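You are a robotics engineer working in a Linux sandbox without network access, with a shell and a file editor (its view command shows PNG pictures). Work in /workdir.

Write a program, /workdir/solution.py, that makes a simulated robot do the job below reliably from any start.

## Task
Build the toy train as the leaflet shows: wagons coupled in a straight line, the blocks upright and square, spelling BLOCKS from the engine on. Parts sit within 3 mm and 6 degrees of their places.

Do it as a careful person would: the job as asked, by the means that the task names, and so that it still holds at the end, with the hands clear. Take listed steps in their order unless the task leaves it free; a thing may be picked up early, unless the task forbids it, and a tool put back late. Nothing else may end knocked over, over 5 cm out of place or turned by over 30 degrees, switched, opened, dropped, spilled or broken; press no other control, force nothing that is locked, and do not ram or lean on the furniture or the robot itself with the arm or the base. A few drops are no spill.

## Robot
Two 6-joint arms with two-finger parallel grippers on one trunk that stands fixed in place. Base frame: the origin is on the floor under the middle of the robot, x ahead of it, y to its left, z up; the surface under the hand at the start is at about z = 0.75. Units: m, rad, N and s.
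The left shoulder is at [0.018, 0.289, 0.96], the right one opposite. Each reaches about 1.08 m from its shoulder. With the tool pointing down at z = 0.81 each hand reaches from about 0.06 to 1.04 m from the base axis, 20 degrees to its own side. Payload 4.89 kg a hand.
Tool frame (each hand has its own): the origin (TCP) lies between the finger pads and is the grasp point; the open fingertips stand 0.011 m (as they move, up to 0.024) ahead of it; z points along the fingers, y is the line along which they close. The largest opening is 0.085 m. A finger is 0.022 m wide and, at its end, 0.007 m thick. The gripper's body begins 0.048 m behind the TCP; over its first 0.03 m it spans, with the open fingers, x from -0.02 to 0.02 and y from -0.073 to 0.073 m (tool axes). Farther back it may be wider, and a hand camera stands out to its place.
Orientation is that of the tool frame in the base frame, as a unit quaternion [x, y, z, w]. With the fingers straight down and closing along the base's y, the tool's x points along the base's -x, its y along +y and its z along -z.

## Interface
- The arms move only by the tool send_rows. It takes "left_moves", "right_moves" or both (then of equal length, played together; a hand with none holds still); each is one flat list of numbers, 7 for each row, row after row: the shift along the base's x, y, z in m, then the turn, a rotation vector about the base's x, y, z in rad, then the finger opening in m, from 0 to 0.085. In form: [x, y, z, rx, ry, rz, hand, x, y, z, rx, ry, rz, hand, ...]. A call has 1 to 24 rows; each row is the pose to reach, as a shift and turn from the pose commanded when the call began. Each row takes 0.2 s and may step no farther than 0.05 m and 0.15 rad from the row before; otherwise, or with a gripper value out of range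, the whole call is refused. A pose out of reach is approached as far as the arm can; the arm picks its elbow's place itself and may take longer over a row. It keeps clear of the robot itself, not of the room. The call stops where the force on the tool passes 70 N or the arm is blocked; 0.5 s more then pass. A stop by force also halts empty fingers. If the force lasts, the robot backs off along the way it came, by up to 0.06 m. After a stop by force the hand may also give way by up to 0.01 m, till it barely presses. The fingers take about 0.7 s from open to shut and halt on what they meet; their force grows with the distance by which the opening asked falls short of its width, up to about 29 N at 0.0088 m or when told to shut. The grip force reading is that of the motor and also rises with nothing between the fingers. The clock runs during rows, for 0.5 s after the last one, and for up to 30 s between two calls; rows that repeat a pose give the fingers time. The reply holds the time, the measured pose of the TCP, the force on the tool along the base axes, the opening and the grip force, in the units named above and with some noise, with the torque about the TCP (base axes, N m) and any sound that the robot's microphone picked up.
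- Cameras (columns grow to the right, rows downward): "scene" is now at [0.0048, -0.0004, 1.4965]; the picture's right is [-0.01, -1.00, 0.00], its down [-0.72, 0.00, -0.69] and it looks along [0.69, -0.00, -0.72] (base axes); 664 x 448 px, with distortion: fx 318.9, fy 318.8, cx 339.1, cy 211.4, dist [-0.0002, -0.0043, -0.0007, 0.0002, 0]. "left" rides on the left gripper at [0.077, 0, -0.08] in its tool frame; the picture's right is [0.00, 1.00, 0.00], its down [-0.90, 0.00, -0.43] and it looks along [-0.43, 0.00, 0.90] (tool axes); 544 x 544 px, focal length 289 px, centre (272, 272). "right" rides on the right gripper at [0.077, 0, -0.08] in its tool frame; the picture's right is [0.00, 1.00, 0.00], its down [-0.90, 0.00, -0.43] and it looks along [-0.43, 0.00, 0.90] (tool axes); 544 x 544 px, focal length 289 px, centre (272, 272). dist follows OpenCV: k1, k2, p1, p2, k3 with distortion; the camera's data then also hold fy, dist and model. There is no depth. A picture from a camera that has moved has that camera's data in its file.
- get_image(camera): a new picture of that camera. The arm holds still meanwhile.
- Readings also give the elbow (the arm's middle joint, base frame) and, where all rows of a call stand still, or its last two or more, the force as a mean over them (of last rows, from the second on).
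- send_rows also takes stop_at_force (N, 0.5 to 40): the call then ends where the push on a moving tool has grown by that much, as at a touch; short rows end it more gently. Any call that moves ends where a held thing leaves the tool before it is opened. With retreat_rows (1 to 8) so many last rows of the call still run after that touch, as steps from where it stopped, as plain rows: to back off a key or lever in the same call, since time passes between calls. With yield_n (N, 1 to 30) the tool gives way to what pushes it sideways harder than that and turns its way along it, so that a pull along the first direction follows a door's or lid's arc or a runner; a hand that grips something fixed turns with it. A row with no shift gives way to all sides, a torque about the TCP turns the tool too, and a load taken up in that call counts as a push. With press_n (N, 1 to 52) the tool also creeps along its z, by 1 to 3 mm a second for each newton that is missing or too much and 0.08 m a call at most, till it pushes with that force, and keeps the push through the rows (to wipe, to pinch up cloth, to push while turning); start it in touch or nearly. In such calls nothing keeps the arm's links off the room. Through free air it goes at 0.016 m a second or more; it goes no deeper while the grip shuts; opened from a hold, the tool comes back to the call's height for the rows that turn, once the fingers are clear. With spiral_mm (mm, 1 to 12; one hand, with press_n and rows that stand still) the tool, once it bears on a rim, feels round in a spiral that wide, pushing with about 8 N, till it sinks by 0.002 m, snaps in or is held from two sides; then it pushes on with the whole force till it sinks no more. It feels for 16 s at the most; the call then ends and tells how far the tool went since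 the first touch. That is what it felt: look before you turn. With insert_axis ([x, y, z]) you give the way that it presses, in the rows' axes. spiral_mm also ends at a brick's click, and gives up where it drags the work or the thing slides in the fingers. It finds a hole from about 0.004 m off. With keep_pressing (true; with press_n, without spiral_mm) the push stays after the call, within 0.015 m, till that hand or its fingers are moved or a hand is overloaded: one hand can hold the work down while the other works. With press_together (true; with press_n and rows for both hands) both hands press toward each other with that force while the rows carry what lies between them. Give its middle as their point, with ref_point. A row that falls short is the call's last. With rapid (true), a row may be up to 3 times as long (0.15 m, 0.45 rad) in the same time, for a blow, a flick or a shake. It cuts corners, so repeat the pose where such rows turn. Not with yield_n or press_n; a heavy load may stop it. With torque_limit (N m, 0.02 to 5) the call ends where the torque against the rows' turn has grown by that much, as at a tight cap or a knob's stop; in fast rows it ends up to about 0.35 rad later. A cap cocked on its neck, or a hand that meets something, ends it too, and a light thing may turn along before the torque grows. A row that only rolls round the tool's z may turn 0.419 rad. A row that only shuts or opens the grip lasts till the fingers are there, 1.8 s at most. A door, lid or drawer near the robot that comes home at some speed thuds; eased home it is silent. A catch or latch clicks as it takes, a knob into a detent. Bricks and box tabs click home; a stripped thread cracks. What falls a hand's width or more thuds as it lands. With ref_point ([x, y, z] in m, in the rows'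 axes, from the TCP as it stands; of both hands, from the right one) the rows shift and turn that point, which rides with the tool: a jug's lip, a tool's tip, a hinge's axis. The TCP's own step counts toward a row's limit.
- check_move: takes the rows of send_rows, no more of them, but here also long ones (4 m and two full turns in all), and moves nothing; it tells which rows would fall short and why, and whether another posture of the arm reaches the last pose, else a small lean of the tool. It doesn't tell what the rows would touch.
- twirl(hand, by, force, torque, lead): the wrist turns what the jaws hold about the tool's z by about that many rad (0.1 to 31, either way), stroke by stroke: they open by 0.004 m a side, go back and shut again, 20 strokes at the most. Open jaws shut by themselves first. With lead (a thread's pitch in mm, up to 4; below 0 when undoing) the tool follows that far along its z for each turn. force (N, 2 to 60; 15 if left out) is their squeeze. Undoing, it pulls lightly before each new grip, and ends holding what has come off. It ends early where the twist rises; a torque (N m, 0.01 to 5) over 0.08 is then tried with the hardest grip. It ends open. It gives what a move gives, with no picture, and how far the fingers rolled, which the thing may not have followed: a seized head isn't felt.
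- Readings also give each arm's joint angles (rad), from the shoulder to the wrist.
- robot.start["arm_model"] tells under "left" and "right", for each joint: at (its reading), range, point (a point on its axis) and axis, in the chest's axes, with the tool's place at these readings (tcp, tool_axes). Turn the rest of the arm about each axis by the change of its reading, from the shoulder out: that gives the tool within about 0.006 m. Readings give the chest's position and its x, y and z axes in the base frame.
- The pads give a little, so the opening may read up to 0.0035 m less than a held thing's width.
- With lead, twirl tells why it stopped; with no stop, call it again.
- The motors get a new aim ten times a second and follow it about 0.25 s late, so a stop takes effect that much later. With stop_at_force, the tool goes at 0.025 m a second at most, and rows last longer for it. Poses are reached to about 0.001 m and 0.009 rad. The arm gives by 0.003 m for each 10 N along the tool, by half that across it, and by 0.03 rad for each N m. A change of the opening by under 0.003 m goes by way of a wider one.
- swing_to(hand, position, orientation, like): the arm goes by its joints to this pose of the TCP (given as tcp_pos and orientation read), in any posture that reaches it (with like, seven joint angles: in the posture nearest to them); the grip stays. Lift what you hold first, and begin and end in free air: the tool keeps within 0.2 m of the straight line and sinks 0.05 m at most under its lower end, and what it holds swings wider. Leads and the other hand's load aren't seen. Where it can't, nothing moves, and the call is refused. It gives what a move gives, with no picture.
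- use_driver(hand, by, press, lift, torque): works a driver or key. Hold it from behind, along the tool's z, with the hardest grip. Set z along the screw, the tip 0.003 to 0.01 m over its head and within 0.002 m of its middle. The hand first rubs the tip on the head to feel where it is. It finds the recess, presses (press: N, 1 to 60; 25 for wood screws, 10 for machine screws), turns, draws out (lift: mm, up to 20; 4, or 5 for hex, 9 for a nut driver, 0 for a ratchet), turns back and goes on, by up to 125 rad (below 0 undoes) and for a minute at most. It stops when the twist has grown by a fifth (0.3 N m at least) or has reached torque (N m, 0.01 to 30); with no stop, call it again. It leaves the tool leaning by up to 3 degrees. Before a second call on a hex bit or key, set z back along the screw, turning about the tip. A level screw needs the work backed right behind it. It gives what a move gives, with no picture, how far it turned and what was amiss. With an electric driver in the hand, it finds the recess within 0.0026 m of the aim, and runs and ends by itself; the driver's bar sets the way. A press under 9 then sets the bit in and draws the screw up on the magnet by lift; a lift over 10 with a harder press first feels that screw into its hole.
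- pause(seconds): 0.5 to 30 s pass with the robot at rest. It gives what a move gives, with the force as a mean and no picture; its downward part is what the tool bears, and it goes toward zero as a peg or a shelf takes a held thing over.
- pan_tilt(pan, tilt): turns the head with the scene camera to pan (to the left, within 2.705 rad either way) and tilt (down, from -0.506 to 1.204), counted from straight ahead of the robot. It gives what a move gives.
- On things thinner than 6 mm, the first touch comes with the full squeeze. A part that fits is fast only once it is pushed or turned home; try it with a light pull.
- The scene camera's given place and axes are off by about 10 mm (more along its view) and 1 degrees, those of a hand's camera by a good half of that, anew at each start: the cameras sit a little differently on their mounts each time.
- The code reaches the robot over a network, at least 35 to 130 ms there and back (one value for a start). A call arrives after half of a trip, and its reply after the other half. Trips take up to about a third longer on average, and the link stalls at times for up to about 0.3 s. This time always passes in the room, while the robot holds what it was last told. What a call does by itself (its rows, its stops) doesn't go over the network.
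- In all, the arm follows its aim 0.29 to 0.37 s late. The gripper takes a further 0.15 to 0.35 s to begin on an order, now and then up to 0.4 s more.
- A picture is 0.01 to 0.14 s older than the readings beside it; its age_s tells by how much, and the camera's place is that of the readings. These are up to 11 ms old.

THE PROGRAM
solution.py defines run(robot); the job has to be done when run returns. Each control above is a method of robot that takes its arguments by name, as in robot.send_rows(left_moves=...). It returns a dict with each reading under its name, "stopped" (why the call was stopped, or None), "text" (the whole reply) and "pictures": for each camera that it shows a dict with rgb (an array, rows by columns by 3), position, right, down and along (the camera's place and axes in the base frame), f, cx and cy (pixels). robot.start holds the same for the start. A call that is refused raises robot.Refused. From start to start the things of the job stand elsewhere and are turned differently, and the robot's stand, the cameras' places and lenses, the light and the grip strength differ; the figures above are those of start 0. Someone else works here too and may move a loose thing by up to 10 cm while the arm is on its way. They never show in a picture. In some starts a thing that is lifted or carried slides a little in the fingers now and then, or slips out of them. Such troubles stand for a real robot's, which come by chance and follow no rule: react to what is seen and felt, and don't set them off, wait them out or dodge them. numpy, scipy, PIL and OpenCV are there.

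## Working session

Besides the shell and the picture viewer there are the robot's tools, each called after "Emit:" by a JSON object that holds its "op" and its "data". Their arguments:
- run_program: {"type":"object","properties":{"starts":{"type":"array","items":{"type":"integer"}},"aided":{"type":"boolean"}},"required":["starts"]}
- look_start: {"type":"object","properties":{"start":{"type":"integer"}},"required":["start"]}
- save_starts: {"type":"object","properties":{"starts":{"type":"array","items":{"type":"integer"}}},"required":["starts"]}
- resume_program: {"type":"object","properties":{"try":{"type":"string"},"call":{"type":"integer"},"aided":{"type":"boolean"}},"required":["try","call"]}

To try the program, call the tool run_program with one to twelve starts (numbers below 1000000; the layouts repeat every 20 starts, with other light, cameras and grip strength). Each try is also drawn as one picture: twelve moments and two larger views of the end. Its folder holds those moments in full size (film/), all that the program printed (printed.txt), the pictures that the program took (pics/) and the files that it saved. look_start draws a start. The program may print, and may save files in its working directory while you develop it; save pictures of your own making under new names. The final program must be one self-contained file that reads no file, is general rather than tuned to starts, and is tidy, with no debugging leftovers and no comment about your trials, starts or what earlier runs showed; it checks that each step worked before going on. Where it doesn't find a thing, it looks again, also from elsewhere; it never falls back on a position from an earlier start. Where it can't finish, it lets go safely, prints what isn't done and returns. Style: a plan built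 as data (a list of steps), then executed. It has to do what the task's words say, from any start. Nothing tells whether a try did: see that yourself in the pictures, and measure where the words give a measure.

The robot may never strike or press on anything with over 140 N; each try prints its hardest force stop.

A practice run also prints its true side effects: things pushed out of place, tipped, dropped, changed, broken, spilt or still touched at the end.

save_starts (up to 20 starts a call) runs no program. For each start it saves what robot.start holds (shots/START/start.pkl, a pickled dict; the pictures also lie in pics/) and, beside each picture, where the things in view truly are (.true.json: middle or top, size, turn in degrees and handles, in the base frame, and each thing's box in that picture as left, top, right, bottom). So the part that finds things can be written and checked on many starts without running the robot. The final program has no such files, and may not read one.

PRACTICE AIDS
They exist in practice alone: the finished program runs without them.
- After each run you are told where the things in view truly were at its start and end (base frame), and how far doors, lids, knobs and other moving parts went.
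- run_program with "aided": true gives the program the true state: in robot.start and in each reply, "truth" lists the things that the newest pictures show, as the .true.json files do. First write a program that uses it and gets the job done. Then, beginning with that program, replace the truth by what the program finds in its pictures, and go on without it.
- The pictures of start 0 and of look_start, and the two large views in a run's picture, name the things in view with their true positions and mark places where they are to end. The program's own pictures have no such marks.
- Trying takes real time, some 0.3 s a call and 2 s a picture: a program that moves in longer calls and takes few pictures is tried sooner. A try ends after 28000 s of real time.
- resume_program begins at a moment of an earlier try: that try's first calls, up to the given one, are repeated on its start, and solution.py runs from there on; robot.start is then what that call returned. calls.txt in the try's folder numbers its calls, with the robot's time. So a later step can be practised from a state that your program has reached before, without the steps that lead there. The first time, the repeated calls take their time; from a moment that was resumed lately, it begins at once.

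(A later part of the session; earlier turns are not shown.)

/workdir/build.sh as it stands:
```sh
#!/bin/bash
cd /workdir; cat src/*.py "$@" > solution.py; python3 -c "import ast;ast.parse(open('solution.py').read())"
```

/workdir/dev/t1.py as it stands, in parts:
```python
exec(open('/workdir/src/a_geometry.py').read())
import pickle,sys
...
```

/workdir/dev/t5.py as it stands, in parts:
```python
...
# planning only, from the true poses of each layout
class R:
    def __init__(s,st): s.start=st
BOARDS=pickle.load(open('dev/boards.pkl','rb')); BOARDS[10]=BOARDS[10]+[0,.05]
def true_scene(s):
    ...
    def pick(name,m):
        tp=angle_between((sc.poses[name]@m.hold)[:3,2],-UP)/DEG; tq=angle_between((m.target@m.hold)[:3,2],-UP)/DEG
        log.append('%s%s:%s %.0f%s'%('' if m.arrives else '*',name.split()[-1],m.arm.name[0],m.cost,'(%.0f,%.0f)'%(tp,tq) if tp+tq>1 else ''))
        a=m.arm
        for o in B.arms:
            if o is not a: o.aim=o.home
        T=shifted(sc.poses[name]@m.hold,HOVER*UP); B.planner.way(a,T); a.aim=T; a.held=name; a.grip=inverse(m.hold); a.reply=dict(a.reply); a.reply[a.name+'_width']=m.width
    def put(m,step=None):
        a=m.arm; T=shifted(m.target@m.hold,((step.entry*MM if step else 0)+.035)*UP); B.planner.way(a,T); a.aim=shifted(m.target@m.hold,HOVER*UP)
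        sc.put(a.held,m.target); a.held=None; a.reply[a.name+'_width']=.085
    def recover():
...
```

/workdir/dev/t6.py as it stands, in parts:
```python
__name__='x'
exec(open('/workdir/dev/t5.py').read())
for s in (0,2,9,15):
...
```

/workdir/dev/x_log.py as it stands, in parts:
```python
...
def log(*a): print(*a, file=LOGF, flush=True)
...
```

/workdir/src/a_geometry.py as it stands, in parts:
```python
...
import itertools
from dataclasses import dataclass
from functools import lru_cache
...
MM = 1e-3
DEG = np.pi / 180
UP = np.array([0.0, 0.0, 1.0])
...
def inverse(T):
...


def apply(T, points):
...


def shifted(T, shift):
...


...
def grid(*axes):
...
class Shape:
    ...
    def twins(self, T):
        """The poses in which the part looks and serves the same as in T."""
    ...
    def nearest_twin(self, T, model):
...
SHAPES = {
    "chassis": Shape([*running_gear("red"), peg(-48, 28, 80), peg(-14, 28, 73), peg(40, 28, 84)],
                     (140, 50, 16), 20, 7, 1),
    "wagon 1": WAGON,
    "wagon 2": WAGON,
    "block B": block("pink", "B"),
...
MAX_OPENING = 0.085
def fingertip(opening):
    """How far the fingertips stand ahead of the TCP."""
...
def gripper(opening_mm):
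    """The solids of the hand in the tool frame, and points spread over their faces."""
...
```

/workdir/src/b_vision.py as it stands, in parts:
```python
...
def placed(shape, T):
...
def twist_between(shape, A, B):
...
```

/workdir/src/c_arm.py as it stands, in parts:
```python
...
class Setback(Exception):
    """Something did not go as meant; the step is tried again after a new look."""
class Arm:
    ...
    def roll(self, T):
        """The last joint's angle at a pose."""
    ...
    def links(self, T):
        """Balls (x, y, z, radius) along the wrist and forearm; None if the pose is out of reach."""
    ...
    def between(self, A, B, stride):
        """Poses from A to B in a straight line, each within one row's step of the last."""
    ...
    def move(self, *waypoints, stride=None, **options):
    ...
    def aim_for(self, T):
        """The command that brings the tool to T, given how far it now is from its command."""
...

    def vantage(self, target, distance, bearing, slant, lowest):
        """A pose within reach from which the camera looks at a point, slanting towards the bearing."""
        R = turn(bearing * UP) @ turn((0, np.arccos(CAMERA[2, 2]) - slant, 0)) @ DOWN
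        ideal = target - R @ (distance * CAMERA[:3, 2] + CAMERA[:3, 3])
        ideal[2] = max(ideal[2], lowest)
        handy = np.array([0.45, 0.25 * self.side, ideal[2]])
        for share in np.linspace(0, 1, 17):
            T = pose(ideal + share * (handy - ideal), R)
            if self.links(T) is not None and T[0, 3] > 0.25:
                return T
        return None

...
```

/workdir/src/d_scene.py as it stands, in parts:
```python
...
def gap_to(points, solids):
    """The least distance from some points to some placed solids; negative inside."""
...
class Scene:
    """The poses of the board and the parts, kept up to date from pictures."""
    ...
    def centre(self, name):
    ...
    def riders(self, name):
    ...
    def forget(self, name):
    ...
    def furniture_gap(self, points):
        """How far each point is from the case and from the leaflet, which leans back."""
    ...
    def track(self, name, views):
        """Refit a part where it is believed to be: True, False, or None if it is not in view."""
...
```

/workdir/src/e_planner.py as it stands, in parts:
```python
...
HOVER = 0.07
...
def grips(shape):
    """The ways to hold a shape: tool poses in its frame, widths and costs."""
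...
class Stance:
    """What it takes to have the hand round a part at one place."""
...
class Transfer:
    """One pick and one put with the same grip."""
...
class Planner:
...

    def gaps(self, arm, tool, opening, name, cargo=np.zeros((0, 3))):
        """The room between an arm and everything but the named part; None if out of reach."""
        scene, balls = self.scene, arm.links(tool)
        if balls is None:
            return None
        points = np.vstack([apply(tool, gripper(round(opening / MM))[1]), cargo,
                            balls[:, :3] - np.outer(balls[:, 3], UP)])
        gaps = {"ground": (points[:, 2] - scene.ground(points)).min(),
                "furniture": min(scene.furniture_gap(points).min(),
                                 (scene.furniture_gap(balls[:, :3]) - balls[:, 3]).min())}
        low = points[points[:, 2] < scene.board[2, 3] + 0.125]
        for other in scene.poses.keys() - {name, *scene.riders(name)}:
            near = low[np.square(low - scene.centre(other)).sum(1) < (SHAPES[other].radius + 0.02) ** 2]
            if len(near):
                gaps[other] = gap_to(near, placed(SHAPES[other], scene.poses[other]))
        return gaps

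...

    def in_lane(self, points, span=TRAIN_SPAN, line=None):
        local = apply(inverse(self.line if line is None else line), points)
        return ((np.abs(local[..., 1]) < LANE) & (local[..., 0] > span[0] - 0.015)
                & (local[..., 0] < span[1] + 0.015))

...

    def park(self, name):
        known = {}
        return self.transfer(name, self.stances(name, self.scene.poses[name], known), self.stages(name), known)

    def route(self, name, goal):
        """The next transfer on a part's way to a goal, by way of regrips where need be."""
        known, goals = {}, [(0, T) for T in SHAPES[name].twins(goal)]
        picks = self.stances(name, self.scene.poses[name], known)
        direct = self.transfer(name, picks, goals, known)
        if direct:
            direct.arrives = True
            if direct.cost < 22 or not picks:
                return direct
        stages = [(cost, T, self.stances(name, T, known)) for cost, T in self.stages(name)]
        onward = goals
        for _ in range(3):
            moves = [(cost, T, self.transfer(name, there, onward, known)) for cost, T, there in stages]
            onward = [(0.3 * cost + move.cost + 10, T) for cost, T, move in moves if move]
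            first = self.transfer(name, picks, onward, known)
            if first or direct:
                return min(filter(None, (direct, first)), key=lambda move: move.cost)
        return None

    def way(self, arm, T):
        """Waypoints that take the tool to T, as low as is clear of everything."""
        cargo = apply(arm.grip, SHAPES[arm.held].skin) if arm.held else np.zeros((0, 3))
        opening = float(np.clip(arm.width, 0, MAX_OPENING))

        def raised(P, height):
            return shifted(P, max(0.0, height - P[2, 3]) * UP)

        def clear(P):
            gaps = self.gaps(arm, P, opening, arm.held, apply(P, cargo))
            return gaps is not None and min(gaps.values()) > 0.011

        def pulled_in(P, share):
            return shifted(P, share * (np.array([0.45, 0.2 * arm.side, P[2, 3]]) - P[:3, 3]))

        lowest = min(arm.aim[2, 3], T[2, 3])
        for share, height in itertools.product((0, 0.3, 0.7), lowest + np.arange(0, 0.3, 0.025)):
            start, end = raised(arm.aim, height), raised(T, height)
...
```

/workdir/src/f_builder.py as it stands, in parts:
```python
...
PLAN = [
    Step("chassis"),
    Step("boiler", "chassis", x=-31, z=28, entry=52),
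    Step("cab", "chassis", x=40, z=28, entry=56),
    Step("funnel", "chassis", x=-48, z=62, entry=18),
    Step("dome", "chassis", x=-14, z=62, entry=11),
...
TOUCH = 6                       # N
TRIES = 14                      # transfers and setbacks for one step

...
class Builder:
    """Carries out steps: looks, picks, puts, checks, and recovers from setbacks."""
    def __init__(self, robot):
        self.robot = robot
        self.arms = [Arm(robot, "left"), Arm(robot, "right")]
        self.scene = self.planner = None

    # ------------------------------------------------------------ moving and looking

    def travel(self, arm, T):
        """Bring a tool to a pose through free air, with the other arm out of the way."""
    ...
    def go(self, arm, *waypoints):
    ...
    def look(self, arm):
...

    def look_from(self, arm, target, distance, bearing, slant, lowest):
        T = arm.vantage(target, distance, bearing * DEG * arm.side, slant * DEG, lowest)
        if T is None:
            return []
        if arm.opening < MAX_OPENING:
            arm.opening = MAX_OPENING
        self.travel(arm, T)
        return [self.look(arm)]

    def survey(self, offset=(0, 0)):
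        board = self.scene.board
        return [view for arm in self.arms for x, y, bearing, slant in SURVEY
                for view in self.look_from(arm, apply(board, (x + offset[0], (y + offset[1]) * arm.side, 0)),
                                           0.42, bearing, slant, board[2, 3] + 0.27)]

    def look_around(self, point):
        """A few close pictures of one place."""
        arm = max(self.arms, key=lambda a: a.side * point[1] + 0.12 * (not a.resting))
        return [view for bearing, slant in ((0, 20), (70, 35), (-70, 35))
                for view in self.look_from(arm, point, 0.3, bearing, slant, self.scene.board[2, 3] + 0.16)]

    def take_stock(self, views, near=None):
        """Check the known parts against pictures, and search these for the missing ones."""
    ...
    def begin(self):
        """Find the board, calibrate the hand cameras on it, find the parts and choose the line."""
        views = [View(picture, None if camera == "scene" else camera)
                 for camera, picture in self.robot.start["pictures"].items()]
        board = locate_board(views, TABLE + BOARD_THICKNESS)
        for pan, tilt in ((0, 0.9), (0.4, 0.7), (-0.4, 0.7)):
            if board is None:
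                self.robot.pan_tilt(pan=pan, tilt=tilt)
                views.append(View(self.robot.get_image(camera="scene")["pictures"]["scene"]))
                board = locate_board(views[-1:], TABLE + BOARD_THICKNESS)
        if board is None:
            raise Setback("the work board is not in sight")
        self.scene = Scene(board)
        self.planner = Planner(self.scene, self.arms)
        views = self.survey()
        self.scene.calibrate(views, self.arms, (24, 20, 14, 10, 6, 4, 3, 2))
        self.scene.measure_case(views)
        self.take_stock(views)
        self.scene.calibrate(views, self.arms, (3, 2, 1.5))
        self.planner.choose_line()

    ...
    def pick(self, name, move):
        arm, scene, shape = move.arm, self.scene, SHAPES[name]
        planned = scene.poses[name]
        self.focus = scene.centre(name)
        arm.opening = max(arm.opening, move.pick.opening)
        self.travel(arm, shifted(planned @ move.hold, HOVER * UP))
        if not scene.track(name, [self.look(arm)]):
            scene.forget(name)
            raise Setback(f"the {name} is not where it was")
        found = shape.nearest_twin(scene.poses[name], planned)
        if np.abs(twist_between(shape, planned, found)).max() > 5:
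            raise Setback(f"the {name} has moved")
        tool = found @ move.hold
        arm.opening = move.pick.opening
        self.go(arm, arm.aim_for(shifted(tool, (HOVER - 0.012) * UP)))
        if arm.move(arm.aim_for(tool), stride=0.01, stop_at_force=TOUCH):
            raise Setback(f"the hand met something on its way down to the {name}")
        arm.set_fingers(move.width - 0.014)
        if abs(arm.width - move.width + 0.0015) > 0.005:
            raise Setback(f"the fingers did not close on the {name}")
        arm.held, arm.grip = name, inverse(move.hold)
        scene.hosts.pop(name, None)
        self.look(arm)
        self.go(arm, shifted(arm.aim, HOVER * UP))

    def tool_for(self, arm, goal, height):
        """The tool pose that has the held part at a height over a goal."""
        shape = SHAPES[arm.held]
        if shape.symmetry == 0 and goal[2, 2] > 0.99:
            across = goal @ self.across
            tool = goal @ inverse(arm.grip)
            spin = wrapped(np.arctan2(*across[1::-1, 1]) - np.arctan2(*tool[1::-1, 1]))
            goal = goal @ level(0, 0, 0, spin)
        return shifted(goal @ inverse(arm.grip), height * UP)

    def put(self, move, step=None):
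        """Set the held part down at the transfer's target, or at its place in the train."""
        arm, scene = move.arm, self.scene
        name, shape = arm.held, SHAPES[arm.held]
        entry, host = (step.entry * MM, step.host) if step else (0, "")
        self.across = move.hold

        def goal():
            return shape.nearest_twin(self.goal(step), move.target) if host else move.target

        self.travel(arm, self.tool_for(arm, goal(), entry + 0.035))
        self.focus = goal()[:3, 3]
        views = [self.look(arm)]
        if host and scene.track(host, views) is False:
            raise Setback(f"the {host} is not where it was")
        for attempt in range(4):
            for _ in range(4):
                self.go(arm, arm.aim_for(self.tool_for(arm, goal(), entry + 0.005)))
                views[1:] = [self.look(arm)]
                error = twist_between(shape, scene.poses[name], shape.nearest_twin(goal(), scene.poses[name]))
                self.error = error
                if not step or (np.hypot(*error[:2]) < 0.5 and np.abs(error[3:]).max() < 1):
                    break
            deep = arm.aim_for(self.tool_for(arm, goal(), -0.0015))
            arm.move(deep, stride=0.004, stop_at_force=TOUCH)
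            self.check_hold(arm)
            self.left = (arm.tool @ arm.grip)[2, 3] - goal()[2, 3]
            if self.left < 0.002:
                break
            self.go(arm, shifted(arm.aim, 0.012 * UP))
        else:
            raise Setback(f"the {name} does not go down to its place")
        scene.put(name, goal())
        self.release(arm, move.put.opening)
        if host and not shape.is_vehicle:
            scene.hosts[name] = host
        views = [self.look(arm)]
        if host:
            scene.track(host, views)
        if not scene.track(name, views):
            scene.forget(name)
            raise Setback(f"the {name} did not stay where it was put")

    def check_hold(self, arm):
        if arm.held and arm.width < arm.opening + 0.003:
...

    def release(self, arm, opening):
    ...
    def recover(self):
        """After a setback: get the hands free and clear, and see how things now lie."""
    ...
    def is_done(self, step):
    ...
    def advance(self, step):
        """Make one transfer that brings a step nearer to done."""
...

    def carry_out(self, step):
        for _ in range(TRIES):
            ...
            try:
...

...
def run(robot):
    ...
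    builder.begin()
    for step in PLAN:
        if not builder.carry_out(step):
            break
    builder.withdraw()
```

View /workdir/pics/m.png

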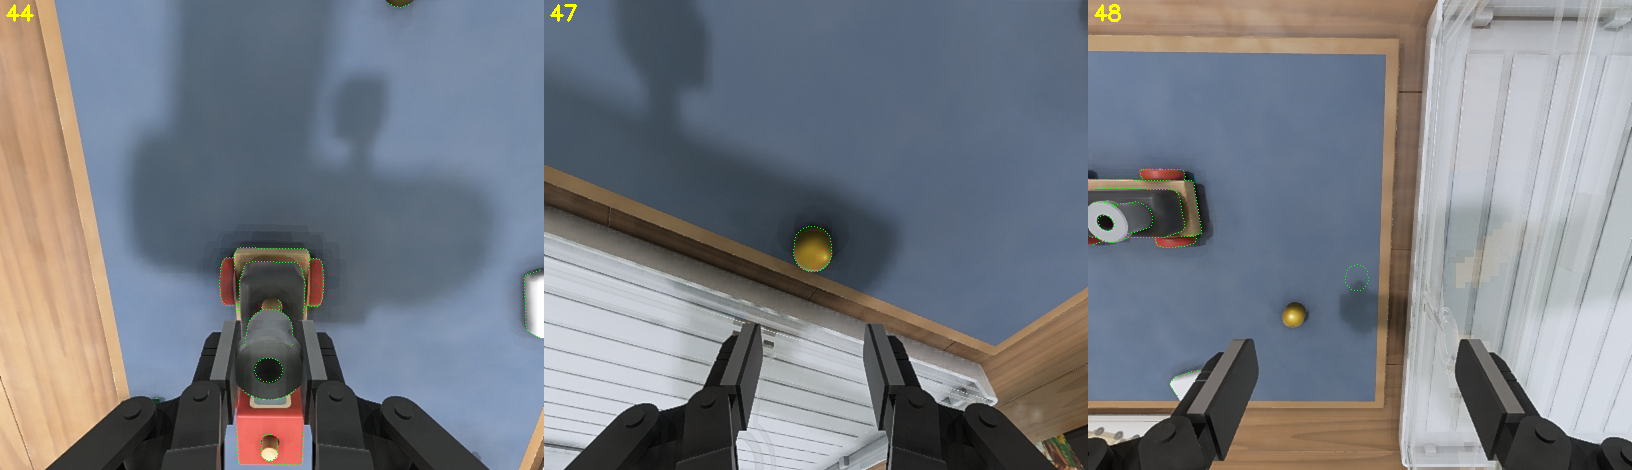

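```bash
cd /workdir && python3 - <<'E'
s=open('src/e_planner.py').read()
a=s.index('    def gaps(self'); b=s.index('    def in_lane')
s=s[:a]+'''    def gaps(self, arm, tool, opening, skip, cargo=np.zeros((0, 3))):
        """The room between an arm and everything but the parts to skip; None if out of reach."""
        scene, balls = self.scene, arm.links(tool)
        if balls is None:
            return None
        points = np.vstack([apply(tool, gripper(round(opening / MM))[1]), cargo,
                            balls[:, :3] - np.outer(balls[:, 3], UP)])
        gaps = {"ground": (points[:, 2] - scene.ground(points)).min(),
                "furniture": min(scene.furniture_gap(points).min(),
                                 (scene.furniture_gap(balls[:, :3]) - balls[:, 3]).min())}
        low = points[points[:, 2] < scene.board[2, 3] + 0.125]
        for other in scene.poses.keys() - set(skip):
            near = low[np.square(low - scene.centre(other)).sum(1) < (SHAPES[other].radius + 0.02) ** 2]
            if len(near):
                gaps[other] = gap_to(near, placed(SHAPES[other], scene.poses[other]))
        return gaps

    def stance(self, arm, tool, width, name):
        """The best finger opening for a grip at this pose; None if there is none."""
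        if arm.links(shifted(tool, 0.12 * UP)) is None:
            return None
        tips = apply(tool, grid((-0.011, 0.011), (-width / 2, width / 2), [fingertip(width)]))
        if (tips[:, 2] - self.scene.ground(tips)).min() < 1.5 * MM:
            return None
        awkward = 10 * max(0.0, -0.05 - arm.side * tool[1, 3]) + 2 * (abs(arm.roll(tool)) > 2.6)
        options = []
        for cost, margin in ((awkward, 0.018), (awkward + 2, 0.009)):
            opening = min(width + margin, MAX_OPENING)
            gaps = self.gaps(arm, tool, opening, [name])
            if gaps is None:
                return None
            ground, furniture = gaps.pop("ground"), gaps.pop("furniture")
            touched = frozenset(other for other, gap in gaps.items() if gap < 2 * MM)
            if ground < 1.5 * MM or furniture < 5 * MM or touched & self.fixed:
                continue
            tight = [max(0.0, 0.009 - gap) / 0.003 for other, gap in gaps.items()
                     if other not in self.fixed and other not in touched]
            cost += 40 * len(touched) + np.square(tight + [max(0.0, 0.03 - furniture) / 0.007]).sum()
            options.append(Stance(cost, opening, touched, arm.roll(tool)))
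            if cost < awkward + 2:
                break
        return min(options, key=lambda option: option.cost, default=None)

    def transfer(self, name, start, targets, known):
        """The cheapest transfer of a part from a pose to one of some (cost, pose) targets."""
        holds, widths, costs = grips(SHAPES[name])

        def leaning(T):
            tools = T @ holds
            tilt = np.arccos(np.clip(-tools[:, 2, 2], -1, 1)) / DEG
            return np.where((tilt < 62) & (np.abs(tools[:, 2, 1]) < 0.6), (tilt / 15) ** 2, np.inf)

        def stance(arm, T, index):
            tool = T @ holds[index]
            key = (arm, (tool.round(4) + 0.0).tobytes())
            if key not in known:
                known[key] = self.stance(arm, tool, widths[index], name)
            return known[key]

        floor = costs + leaning(start)
        bounds = np.array([extra + floor + leaning(T) + 1.5 * np.abs((T @ holds)[:, :3, 1] @ self.line[:3, 0])
                           for extra, T in targets]).ravel()
        best = None
        for k in np.argsort(bounds):
            if bounds[k] >= (best.cost if best else np.inf):
                break
            target, index = targets[k // len(holds)][1], k % len(holds)
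            for arm in self.arms:
                pick = stance(arm, start, index)
                put = pick and stance(arm, target, index)
                if put:
                    cost = (bounds[k] + pick.cost + put.cost + 0.4 * abs(put.roll - pick.roll)
                            + 0.15 * abs(pick.roll - arm.roll(arm.aim)) + 1.0 * arm.resting)
                    if best is None or cost < best.cost:
                        best = Transfer(cost, arm, holds[index], widths[index], pick, put, target)
        return best

'''+s[b:]
a=s.index('    def park(self')
s=s[:a]+'''    def park(self, name):
        return self.transfer(name, self.scene.poses[name], self.stages(name), {})

    def route(self, name, goal):
        """The next transfer on a part's way to a goal, by way of regrips where need be."""
        start, known = self.scene.poses[name], {}
        onward = [(0, T) for T in SHAPES[name].twins(goal)]
        direct = self.transfer(name, start, onward, known)
        if direct:
            direct.arrives = True
            if direct.cost < 22:
                return direct
        stages = self.stages(name)
        for _ in range(3):
            moves = [(cost, T, self.transfer(name, T, onward, known)) for cost, T in stages]
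            onward = [(0.3 * cost + move.cost + 8, T) for cost, T, move in moves if move]
            first = self.transfer(name, start, onward, known)
            if first or direct:
                return min(filter(None, (direct, first)), key=lambda move: move.cost)
        return None

    def leeway(self, arm, T):
        """The gaps round an arm, with what it holds, at a pose; None if out of reach."""
        load = [arm.held, *self.scene.riders(arm.held)] if arm.held else []
        cargo = [apply(T @ arm.grip @ inverse(self.scene.poses[arm.held]) @ self.scene.poses[name],
                       SHAPES[name].skin) for name in load]
        opening = float(np.clip(max(arm.width, arm.opening), 0, MAX_OPENING))
        return self.gaps(arm, T, opening, load, np.vstack([np.zeros((0, 3)), *cargo]))

    def is_clear(self, arm, T, margin):
        gaps = self.leeway(arm, T)
        return gaps is not None and min(gaps.values()) > margin

    def way(self, arm, T):
        """Waypoints that take the tool to T: up, across as low as is clear, and down."""
        def raised(P, height):
            return shifted(P, max(0.0, height - P[2, 3]) * UP)

        def pulled_in(P, share):
            return shifted(P, share * (np.array([0.45, 0.2 * arm.side, P[2, 3]]) - P[:3, 3]))

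        def is_free(points, margin):
            return all(self.is_clear(arm, P, margin)
                       for A, B in zip(points, points[1:]) for P in arm.between(A, B, 0.025))

        lowest = min(arm.aim[2, 3], T[2, 3])
        for height, share in sorted(itertools.product(np.arange(0, 0.3, 0.025), (0, 0.15, 0.5)),
                                    key=lambda item: item[0] + 0.8 * item[1]):
            start, end = raised(arm.aim, lowest + height), raised(T, lowest + height)
            across = [pulled_in(start, share), pulled_in(end, share)]
            if is_free(across, 0.014) and is_free([start, across[0]], 0.003) and is_free([across[1], end, T], 0.003):
                points = [arm.aim, start, *across, end, T]
                return [B for A, B in zip(points, points[1:]) if not np.allclose(A, B, atol=1e-5)] or [T]
        raise Setback(f"the {arm.name} arm has no clear way")
'''
open('src/e_planner.py','w').write(s)

s=open('src/f_builder.py').read()
a=s.index('    def look_from(self'); b=s.index('    def survey(self')
s=s[:a]+'''    def look_from(self, arm, target, distance, bearing, slant):
        """A picture of a point, from farther off where there is no room; none if out of reach."""
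        arm.opening = MAX_OPENING
        for farther in np.arange(0, 0.25, 0.03):
            T = arm.vantage(target, distance + farther, bearing * DEG * arm.side, slant * DEG)
            if T is not None and self.planner.is_clear(arm, T, 0.04):
                self.travel(arm, T)
                return [self.look(arm)]
        return []

'''+s[b:]
s=s.replace("0.42, bearing, slant, board[2, 3] + 0.27)]","0.42, bearing, slant)]")
s=s.replace('''        arm = max(self.arms, key=lambda a: a.side * point[1] + 0.12 * (not a.resting))
        return [view for bearing, slant in ((0, 20), (70, 35), (-70, 35))
                for view in self.look_from(arm, point, 0.3, bearing, slant, self.scene.board[2, 3] + 0.16)]''','''        arm = self.arm_for(point)
        return [view for bearing, slant in ((0, 20), (60, 35), (-50, 30))
                for view in self.look_from(arm, point, 0.3, bearing, slant)]

    def arm_for(self, point):
        return max(self.arms, key=lambda arm: arm.side * point[1] + 0.2 * (not arm.resting))''')
s=s.replace('''        self.scene = self.planner = None
''','''        self.scene = self.planner = None
        self.focus = None               # where the last thing was done
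''')
s=s.replace('''        self.scene = Scene(board)
''','''        self.scene, self.focus = Scene(board), board[:3, 3]
''')
a=s.index('    def tool_for(self'); b=s.index('    def check_hold')
s=s[:a]+'''    def put(self, move, step=None):
        """Set the held part down at the transfer's target, or at its place in the train."""
        arm, scene = move.arm, self.scene
        name, shape = arm.held, SHAPES[arm.held]
        entry, host = (step.entry * MM, step.host) if step else (0, "")

        def goal():
            T = shape.nearest_twin(self.goal(step), move.target) if host else move.target
            return shape.nearest_twin(T, T @ move.hold @ arm.grip) if shape.symmetry == 0 else T

        def tool_at(height):
            return shifted(goal() @ inverse(arm.grip), height * UP)

        self.travel(arm, tool_at(entry + 0.04))
        self.focus = goal()[:3, 3]
        views = [self.look(arm)]
        if host and scene.track(host, views) is False:
            raise Setback(f"the {host} is not where it was")
        for _ in range(5):
            self.go(arm, arm.aim_for(tool_at(entry + 0.007)))
            self.look(arm)
            error = twist_between(shape, scene.poses[name], shape.nearest_twin(goal(), scene.poses[name]))
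            self.error = error
            if np.hypot(*error[:2]) < 1.5 and np.abs(error[3:]).max() < 1.5 or not host:
                arm.move(arm.aim_for(tool_at(entry + 0.002)), arm.aim_for(tool_at(-0.003)),
                         stride=0.005, stop_at_force=TOUCH)
                self.check_hold(arm)
                self.left = (arm.tool @ arm.grip)[2, 3] - goal()[2, 3]
                if self.left < 0.0025:
                    break
            self.go(arm, arm.aim_for(tool_at(entry + 0.018)))
        else:
            raise Setback(f"the {name} does not go down to its place")
        scene.put(name, goal())
        self.release(arm, move.put.opening)
        if host and not shape.is_vehicle:
            scene.hosts[name] = host
        views = [self.look(arm)]
        if host:
            scene.track(host, views)
        if not scene.track(name, views):
            scene.forget(name)
            raise Setback(f"the {name} did not stay where it was put")

'''+s[b:]
a=s.index('    def carry_out(self'); 
s=s[:a]+'''    def open_steps(self, plan):
        """The steps that are not done; what is built before the first of them is to be left alone."""
        undone = [step for step in plan if not self.is_done(step)]
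        built = plan[:plan.index(undone[0])] if undone else plan
        self.planner.fixed = {step.part for step in plan if step in built
                              or (step not in undone and SHAPES[step.part].is_vehicle)}
        if built:
            self.planner.line = self.scene.poses[plan[0].part]
        return undone

    def inspect(self):
        """Look the whole train over."""
        points = [apply(self.planner.line, (x, 0, 0.03)) for x in (0.0, 0.173, 0.346)]
        points.sort(key=lambda point: self.arm_for(point).resting)
        self.take_stock([view for point in points for bearing in (-25, 40)
                         for view in self.look_from(self.arm_for(point), point, 0.25, bearing, 30)])

    def carry_out(self, plan):
        """Work at the first open step until a last look finds none; returns those left open."""
        tries, upset, inspected = Counter(), False, False
        while True:
            undone = self.open_steps(plan)
            task = undone[0].part if undone else "last look"
            if (inspected and not undone) or tries[task] >= TRIES:
                return undone
            tries[task] += 1
            try:
                if upset:
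                    self.recover()
                elif undone:
                    self.advance(undone[0])
                else:
                    self.inspect()
                upset, inspected = False, not (upset or undone)
            except (Setback, self.robot.Refused) as setback:
                print(f"{task}: {setback}")
                upset, inspected = True, False

    def withdraw(self):
        for arm in self.arms:
            if not arm.resting:
                self.go(arm, *self.planner.way(arm, arm.home))


def run(robot):
    builder = Builder(robot)
    builder.begin()
    undone = builder.carry_out(PLAN)
    builder.withdraw()
    print("Not done: " + ", ".join(step.part for step in undone) if undone else "The train is built.")
'''
s=s.replace("TRIES = 14 ","TRIES = 20 ")
open('src/f_builder.py','w').write(s)
s=open('src/a_geometry.py').read()
s=s.replace("from dataclasses","from collections import Counter\nfrom dataclasses")
open('src/a_geometry.py','w').write(s)
s=open('src/c_arm.py').read()
s=s.replace("def vantage(self, target, distance, bearing, slant, lowest):","def vantage(self, target, distance, bearing, slant):").replace("        ideal[2] = max(ideal[2], lowest)\n","")
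open('src/c_arm.py','w').write(s)
s=open('dev/t5.py').read()
s=s.replace('''        for step in PLAN:
            if step.part in sc.poses and not B.carry_out(step): log.append('FAIL '+step.part); break
''','''        B.inspect=lambda:None; log.append(str(B.carry_out(PLAN)))
''').replace("class R:\n","class R:\n    Refused=KeyError\n")
s=s.replace("sc.put(a.held,m.target); a.held=None;","sc.put(a.held,m.target); a.held=None; a.opening=m.put.opening;").replace("a.held=name;","a.held=name; a.opening=0;")
open('dev/t5.py','w').write(s)
E
export OMP_NUM_THREADS=1 OPENBLAS_NUM_THREADS=1; (python3 dev/t5.py 0 1 2 3 4 5 6 7 8 9 > /tmp/a.txt 2>&1 & python3 dev/t5.py 10 11 12 13 14 15 16 17 18 19 > /tmp/b.txt 2>&1; wait; cat /tmp/a.txt /tmp/b.txt | perl -pe 's/ (?!\*)[^ ]+:[lr] [0-6](\(\d+,\d+\))?(?= |$)//g')
```

```text
bash: perl: command not found
```

```bash
cd /workdir && cat > dev/f.py <<'E'
import sys,re
for l in sys.stdin: print(re.sub(r' (?!\*)[^ ]+:[lr] [0-6](\(\d+,\d+\))?(?= |$)','',l.rstrip()))
E
cat /tmp/a.txt /tmp/b.txt | python3 dev/f.py; ./build.sh dev/x_log.py
```

```text
0 14 line [0.68 0.19] 15s *funnel:l 1 1:l 8(30,30) K:r 20(45,45) []
1 14 line [0.59 0.22] 10s *roof:l 5(7,7) *K:r 1 *B:r 1 []
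2 14 line [0.68 0.25] 7s *boiler:l 1 *K:l 1 []
3 14 line [0.64 0.02] 6s *L:r 1 C:l 9(8,8) []
4 14 line [0.58 0.19] 7s *boiler:l 1 *2:l 3 []
5 14 line [0.59 0.19] 8s *B:r 1 *O:r 1 []
6 14 line [0.55 0.18] 8s *roof:l 2(7,7) boiler:l 7(8,8) *C:l 1 []
7 14 line [0.59 0.18] 5s *L:l 1 []
8 14 line [0.68 0.2 ] 8s *funnel:l 1 *cab:l 1 dome:l 12(30,30) []
9 14 line [0.59 0.18] 9s *B:r 2 []
10 14 line [0.56 0.18] 19s funnel:l 11(15,15) *O:r 2 C:l 7 []
11 14 line [0.64 0.09] 6s *2:l 3 cab:l 8(15,15) []
12 14 line [ 0.68 -0.01] 8s roof:l 12(8,8) *O:r 2 *S:r 2 C:r 10(30,30) []
13 14 line [0.59 0.19] 7s boiler:l 16(30,30) *S:r 2 []
dome: the left arm has no clear way
14 14 line [0.57 0.18] 8s *1:l 1 dome:l 9(15,15) FAIL
15 14 line [0.6  0.17] 10s roof:l 32(15,15) *S:r 2 []
16 14 line [0.56 0.19] 9s *dome:l 1 funnel:l 11(15,15) []
17 14 line [0.53 0.18] 7s *cab:l 3 *C:r 2 []
18 14 line [0.65 0.18] 6s []
19 14 line [0.51 0.19] 7s *L:l 1 *cab:l 2 []
```

```bash
cd /workdir && python3 - <<'E'
s=open('src/e_planner.py').read()
s=s.replace("float(np.clip(max(arm.width, arm.opening), 0, MAX_OPENING))","float(np.clip(arm.width if arm.held else arm.opening, 0, MAX_OPENING))")
open('src/e_planner.py','w').write(s)
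s=open('src/f_builder.py').read()
s=s.replace("        arm.opening = max(arm.opening, move.pick.opening)\n","        arm.opening = move.pick.opening\n")
s=s.replace('''        arm.opening = move.pick.opening
        self.go(arm, arm.aim_for(shifted(tool, (HOVER - 0.012) * UP)))
        if arm.move(arm.aim_for(tool), stride=0.01, stop_at_force=TOUCH):''','''        if arm.move(arm.aim_for(shifted(tool, (HOVER - 0.015) * UP)), arm.aim_for(tool),
                    stride=0.01, stop_at_force=TOUCH):''')
open('src/f_builder.py','w').write(s)
s=open('dev/t5.py').read()
s=s.replace("        a=m.arm\n","        a=m.arm; a.opening=m.pick.opening\n")
open('dev/t5.py','w').write(s)
E
export OMP_NUM_THREADS=1 OPENBLAS_NUM_THREADS=1; python3 dev/t5.py 14 | python3 dev/f.py; ./build.sh dev/x_log.py
```

```text
14 14 line [0.57 0.18] 17s *1:l 1 dome:l 9(15,15) *L:r 2 []
```

Emit:
{"op": "run_program", "data": {"starts": [0,4,12,14]}}

```text
start 0: the program ran to its end; ended at 711 s after 425 calls; force stops 0; side effects: none; picture: runs/009_start0/film.png
truly, at the start (base frame, m): red-wheeled engine chassis middle [0.712, -0.108, 0.801], turned 34.0 degrees; train wagon middle [0.887, -0.002, 0.787], turned -90.0 degrees; train wagon middle [0.899, -0.221, 0.787], turned -64.0 degrees; black boiler middle [0.838, 0.387, 0.776], turned -86.0 degrees; red cab middle [0.719, 0.001, 0.782], turned 174.0 degrees; white roof middle [0.795, 0.099, 0.767], turned 147.0 degrees; grey funnel middle [0.682, 0.13, 0.775], turned -43.0 degrees; gold dome middle [0.6, 0.129, 0.77], turned 72.0 degrees; pink peg block middle [0.666, -0.45, 0.773], turned -40.0 degrees; orange peg block middle [0.819, -0.407, 0.777], turned 48.0 degrees; yellow peg block middle [0.578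, -0.401, 0.774], turned -135.0 degrees; green peg block middle [0.7, 0.332, 0.777], turned -111.0 degrees; blue peg block middle [0.557, -0.254, 0.768], turned 80.0 degrees; purple peg block middle [0.739, -0.292, 0.777], turned 23.0 degrees; blue work board middle [0.792, 0.01, 0.754], turned -90.0 degrees
truly, at the end (base frame, m): red-wheeled engine chassis middle [0.678, 0.179, 0.801], turned -90.0 degrees; train wagon middle [0.679, 0.021, 0.787], turned -90.0 degrees; train wagon middle [0.68, -0.152, 0.787], turned -88.0 degrees; black boiler middle [0.678, 0.221, 0.804], turned -90.0 degrees; red cab middle [0.678, 0.151, 0.81], turned -180.0 degrees; white roof middle [0.679, 0.15, 0.841], turned -180.0 degrees; grey funnel middle [0.678, 0.238, 0.837], turned -67.0 degrees; gold dome middle [0.679, 0.204, 0.832], turned 109.0 degrees; pink peg block middle [0.679, 0.064, 0.805], turned 0.0 degrees; orange peg block middle [0.678, 0.017, 0.805], turned 90.0 degrees; yellow peg block middle [0.677, -0.03, 0.805], turned 1.0 degrees; green peg block middle [0.678, -0.108, 0.805], turned -178.0 degrees; blue peg block middle [0.679, -0.154, 0.805], turned 1.0 degrees; purple peg block middle [0.682, -0.201, 0.805], turned 1.0 degrees
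truly, parts that move: base tier left door turns from 0 (shut) to 150 (open) degrees: 0 at the start, 0 to 0 on the way, 0 at the end; base tier door frame turns from 0 (shut) to 90 (open) degrees: 90 at the start, 90 to 90 on the way, 90 at the end; base tier front snap bead slides from 0 (shut) to 4 (open) mm: 0 at the start, 0 to 0 on the way, 0 at the end
block O: the right arm was stopped: stopped in row 2 (right hand): the held thing left the tool; the commanded pose is now the measured one
The train is built.

start 4: the program crashed; ended at 530 s after 274 calls; force stops 0; side effects: none; picture: runs/009_start4/film.png
truly, at the start (base frame, m): red-wheeled engine chassis middle [0.612, 0.178, 0.801], turned -90.0 degrees; train wagon middle [0.766, -0.017, 0.787], turned 111.0 degrees; train wagon middle [0.582, -0.097, 0.787], turned 40.0 degrees; black boiler middle [0.525, 0.176, 0.776], turned 137.0 degrees; red cab middle [0.668, 0.313, 0.782], turned 138.0 degrees; white roof middle [0.806, 0.222, 0.767], turned -162.0 degrees; grey funnel middle [0.825, 0.352, 0.775], turned -32.0 degrees; gold dome middle [0.656, 0.414, 0.77], turned 33.0 degrees; pink peg block middle [0.664, -0.218, 0.777], turned -90.0 degrees; orange peg block middle [0.659, -0.422, 0.777], turned 1.0 degrees; yellow peg block middle [0.459, -0.23, 0.777], turned 5.0 degrees; green peg block middle [0.465, 0.096, 0.777], turned -176.0 degrees; blue peg block middle [0.45, -0.305, 0.777], turned 75.0 degrees; purple peg block middle [0.682, -0.313, 0.777], turned -21.0 degrees; base tier left door middle [0.557, 0.482, 0.871], turned to 0.0 degrees (shut 0.0, open 150.0); base tier door frame middle [0.666, 0.482, 0.846], turned to 90.0 degrees (shut 0.0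, open 90.0)
truly, at the end (base frame, m): red-wheeled engine chassis middle [0.582, 0.178, 0.801], turned -90.0 degrees; train wagon middle [0.766, -0.017, 0.787], turned 111.0 degrees; train wagon middle [0.698, 0.239, 0.787], turned 91.0 degrees; black boiler middle [0.582, 0.221, 0.804], turned 89.0 degrees; red cab middle [0.583, 0.151, 0.81], turned 89.0 degrees; white roof middle [0.581, 0.15, 0.841], turned -90.0 degrees; grey funnel middle [0.583, 0.238, 0.837], turned -67.0 degrees; gold dome middle [0.582, 0.203, 0.832], turned 12.0 degrees; pink peg block middle [0.664, -0.218, 0.777], turned -90.0 degrees; orange peg block middle [0.659, -0.422, 0.777], turned 1.0 degrees; yellow peg block middle [0.459, -0.23, 0.777], turned 5.0 degrees; green peg block middle [0.465, 0.096, 0.777], turned -176.0 degrees; blue peg block middle [0.45, -0.305, 0.777], turned 75.0 degrees; purple peg block middle [0.682, -0.313, 0.777], turned -21.0 degrees; blue work board middle [0.642, 0.01, 0.754], turned -90.0 degrees; base tier left door middle [0.557, 0.482, 0.871], turned to -0.0 degrees (shut 0.0, open 150.0)
truly, parts that move: base tier left door turns from 0 (shut) to 150 (open) degrees: 0 at the start, 0 to 0 on the way, -0 at the end; base tier door frame turns from 0 (shut) to 90 (open) degrees: 90 at the start, 89.8 to 90 on the way, 90 at the end; base tier front snap bead slides from 0 (shut) to 4 (open) mm: 0 at the start, 0 to 0 on the way, 0 at the end; base tier left side panel turns from 0 (shut) to 90 (open) degrees: 90 at the start, 90 to 90 on the way, 90 at the end; base tier right door turns from 0 (shut) to 150 (open) degrees: 0 at the start, 0 to 0 on the way, -0 at the end
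funnel: the left arm was stopped: stopped in row 11 (left hand): the held thing left the tool; the commanded pose is now the measured one
roof: the left arm was stopped: stopped in row 2 (left hand): the held thing left the tool; the commanded pose is now the measured one
wagon 1: the left arm was stopped: stopped in row 18 (left hand): the held thing left the tool; the commanded pose is now the measured one
Traceback (most recent call last):
  File "solution.py", line 1734, in run
    try: _run(robot)
         ~~~~^^^^^^^
  File "solution.py", line 1691, in run
    undone = builder.carry_out(PLAN)
  File "solution.py", line 1674, in carry_out
    self.advance(undone[0])
    ~~~~~~~~~~~~^^^^^^^^^^^
  File "solution.py", line 1623, in advance
    self.search([name, step.host] if step.host else [name])
    ~~~~~~~~~~~^^^^^^^^^^^^^^^^^^^^^^^^^^^^^^^^^^^^^^^^^^^^
  File "solution.py", line 1488, in search
    raise LookupError("not found: " + ", ".join(missing))
LookupError: not found: cab

start 12: the program ran to its end; ended at 531 s after 303 calls; force stops 0; side effects: none; picture: runs/009_start12/film.png
truly, at the start (base frame, m): red-wheeled engine chassis middle [0.689, -0.059, 0.801], turned -149.0 degrees; train wagon middle [0.921, -0.118, 0.787], turned -106.0 degrees; train wagon middle [0.923, -0.346, 0.787], turned -109.0 degrees; black boiler middle [0.627, 0.299, 0.776], turned -102.0 degrees; red cab middle [0.804, 0.318, 0.782], turned -164.0 degrees; white roof middle [0.886, 0.321, 0.767], turned -127.0 degrees; grey funnel middle [0.822, 0.17, 0.775], turned 24.0 degrees; gold dome middle [0.671, 0.097, 0.77], turned 57.0 degrees; pink peg block middle [0.847, -0.486, 0.777], turned 27.0 degrees; orange peg block middle [0.767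, -0.212, 0.777], turned 144.0 degrees; yellow peg block middle [0.702, -0.174, 0.777], turned 133.0 degrees; green peg block middle [0.966, 0.037, 0.777], turned -151.0 degrees; blue peg block middle [0.583, -0.335, 0.775], turned -128.0 degrees; purple peg block middle [0.609, -0.255, 0.777], turned -57.0 degrees; base tier left door middle [0.731, 0.387, 0.871], turned to 0.0 degrees (shut 0.0, open 150.0)
truly, at the end (base frame, m): red-wheeled engine chassis middle [0.676, -0.023, 0.801], turned -89.0 degrees; train wagon middle [0.677, -0.181, 0.787], turned -89.0 degrees; train wagon middle [0.679, -0.355, 0.787], turned -89.0 degrees; black boiler middle [0.674, 0.02, 0.804], turned -89.0 degrees; red cab middle [0.676, -0.05, 0.81], turned -179.0 degrees; white roof middle [0.677, -0.052, 0.841], turned -89.0 degrees; grey funnel middle [0.674, 0.037, 0.837], turned 13.0 degrees; gold dome middle [0.675, 0.002, 0.832], turned 35.0 degrees; pink peg block middle [0.677, -0.138, 0.805], turned 1.0 degrees; orange peg block middle [0.676, -0.184, 0.805], turned -179.0 degrees; yellow peg block middle [0.678, -0.231, 0.805], turned -179.0 degrees; green peg block middle [0.678, -0.311, 0.805], turned -89.0 degrees; blue peg block middle [0.68, -0.358, 0.805], turned -88.0 degrees; purple peg block middle [0.681, -0.406, 0.805], turned -88.0 degrees; base tier left side panel middle [0.604, 0.588, 0.872], turned to 90.0 degrees (shut 0.0, open 90.0)
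truly, parts that move: base tier left door turns from 0 (shut) to 150 (open) degrees: 0 at the start, 0 to 0 on the way, 0 at the end; base tier door frame turns from 0 (shut) to 90 (open) degrees: 90 at the start, 90 to 90 on the way, 90 at the end; base tier front snap bead slides from 0 (shut) to 4 (open) mm: 0 at the start, 0 to 0 on the way, 0 at the end; base tier left side panel turns from 0 (shut) to 90 (open) degrees: 90 at the start, 90 to 90 on the way, 90 at the end; base tier right door turns from 0 (shut) to 150 (open) degrees: 0 at the start, 0 to 0 on the way, 0 at the end
block B: the fingers did not close on the block B
The train is built.

start 14: the program ran to its end; ended at 672 s after 401 calls; force stops 0; side effects: none; picture: runs/009_start14/film.png
truly, at the start (base frame, m): red-wheeled engine chassis middle [0.568, 0.2, 0.801], turned -1.0 degrees; train wagon middle [0.583, 0.014, 0.787], turned -70.0 degrees; train wagon middle [0.794, -0.116, 0.787], turned 103.0 degrees; black boiler middle [0.871, 0.369, 0.776], turned -105.0 degrees; red cab middle [0.564, 0.347, 0.782], turned -175.0 degrees; white roof middle [0.786, 0.308, 0.767], turned -46.0 degrees; grey funnel middle [0.633, 0.474, 0.775], turned 144.0 degrees; gold dome middle [0.693, 0.48, 0.77], turned -110.0 degrees; pink peg block middle [0.491, -0.157, 0.777], turned -96.0 degrees; orange peg block middle [0.621, -0.229, 0.777], turned 101.0 degrees; yellow peg block middle [0.531, -0.375, 0.777], turned 69.0 degrees; green peg block middle [0.711, 0.373, 0.777], turned -166.0 degrees; blue peg block middle [0.654, -0.348, 0.777], turned -31.0 degrees; purple peg block middle [0.654, -0.155, 0.777], turned -102.0 degrees; base tier left door middle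 [0.631, 0.537, 0.871], turned to 0.0 degrees (shut 0.0, open 150.0); blue work board middle [0.681, 0.06, 0.754], turned -90.0 degrees
truly, at the end (base frame, m): red-wheeled engine chassis middle [0.569, 0.165, 0.801], turned -93.0 degrees; train wagon middle [0.56, 0.007, 0.787], turned -94.0 degrees; train wagon middle [0.551, -0.165, 0.787], turned -93.0 degrees; black boiler middle [0.571, 0.207, 0.804], turned -91.0 degrees; red cab middle [0.568, 0.136, 0.81], turned 178.0 degrees; white roof middle [0.568, 0.137, 0.841], turned -93.0 degrees; grey funnel middle [0.571, 0.225, 0.837], turned 108.0 degrees; gold dome middle [0.57, 0.191, 0.832], turned -117.0 degrees; pink peg block middle [0.563, 0.051, 0.805], turned -94.0 degrees; orange peg block middle [0.56, 0.003, 0.805], turned 86.0 degrees; yellow peg block middle [0.556, -0.044, 0.805], turned 86.0 degrees; green peg block middle [0.554, -0.122, 0.805], turned 177.0 degrees; blue peg block middle [0.551, -0.168, 0.805], turned -3.0 degrees; purple peg block middle [0.548, -0.216, 0.805], turned -93.0 degrees; base tier left door middle [0.631, 0.537, 0.871], turned to 0.0 degrees (shut 0.0, open 150.0); base tier left side panel middle [0.505, 0.738, 0.872], turned to 90.0 degrees (shut 0.0, open 90.0)
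truly, parts that move: base tier left door turns from 0 (shut) to 150 (open) degrees: 0 at the start, 0 to 0 on the way, 0 at the end; base tier front snap bead slides from 0 (shut) to 4 (open) mm: 0 at the start, 0 to 0 on the way, 0 at the end; base tier door frame turns from 0 (shut) to 90 (open) degrees: 90 at the start, 89.4 to 90 on the way, 89.9 at the end; base tier right door turns from 0 (shut) to 150 (open) degrees: 0 at the start, 0 to 0 on the way, 0 at the end; base tier left side panel turns from 0 (shut) to 90 (open) degrees: 90 at the start, 90 to 90 on the way, 90 at the end
The train is built.
```

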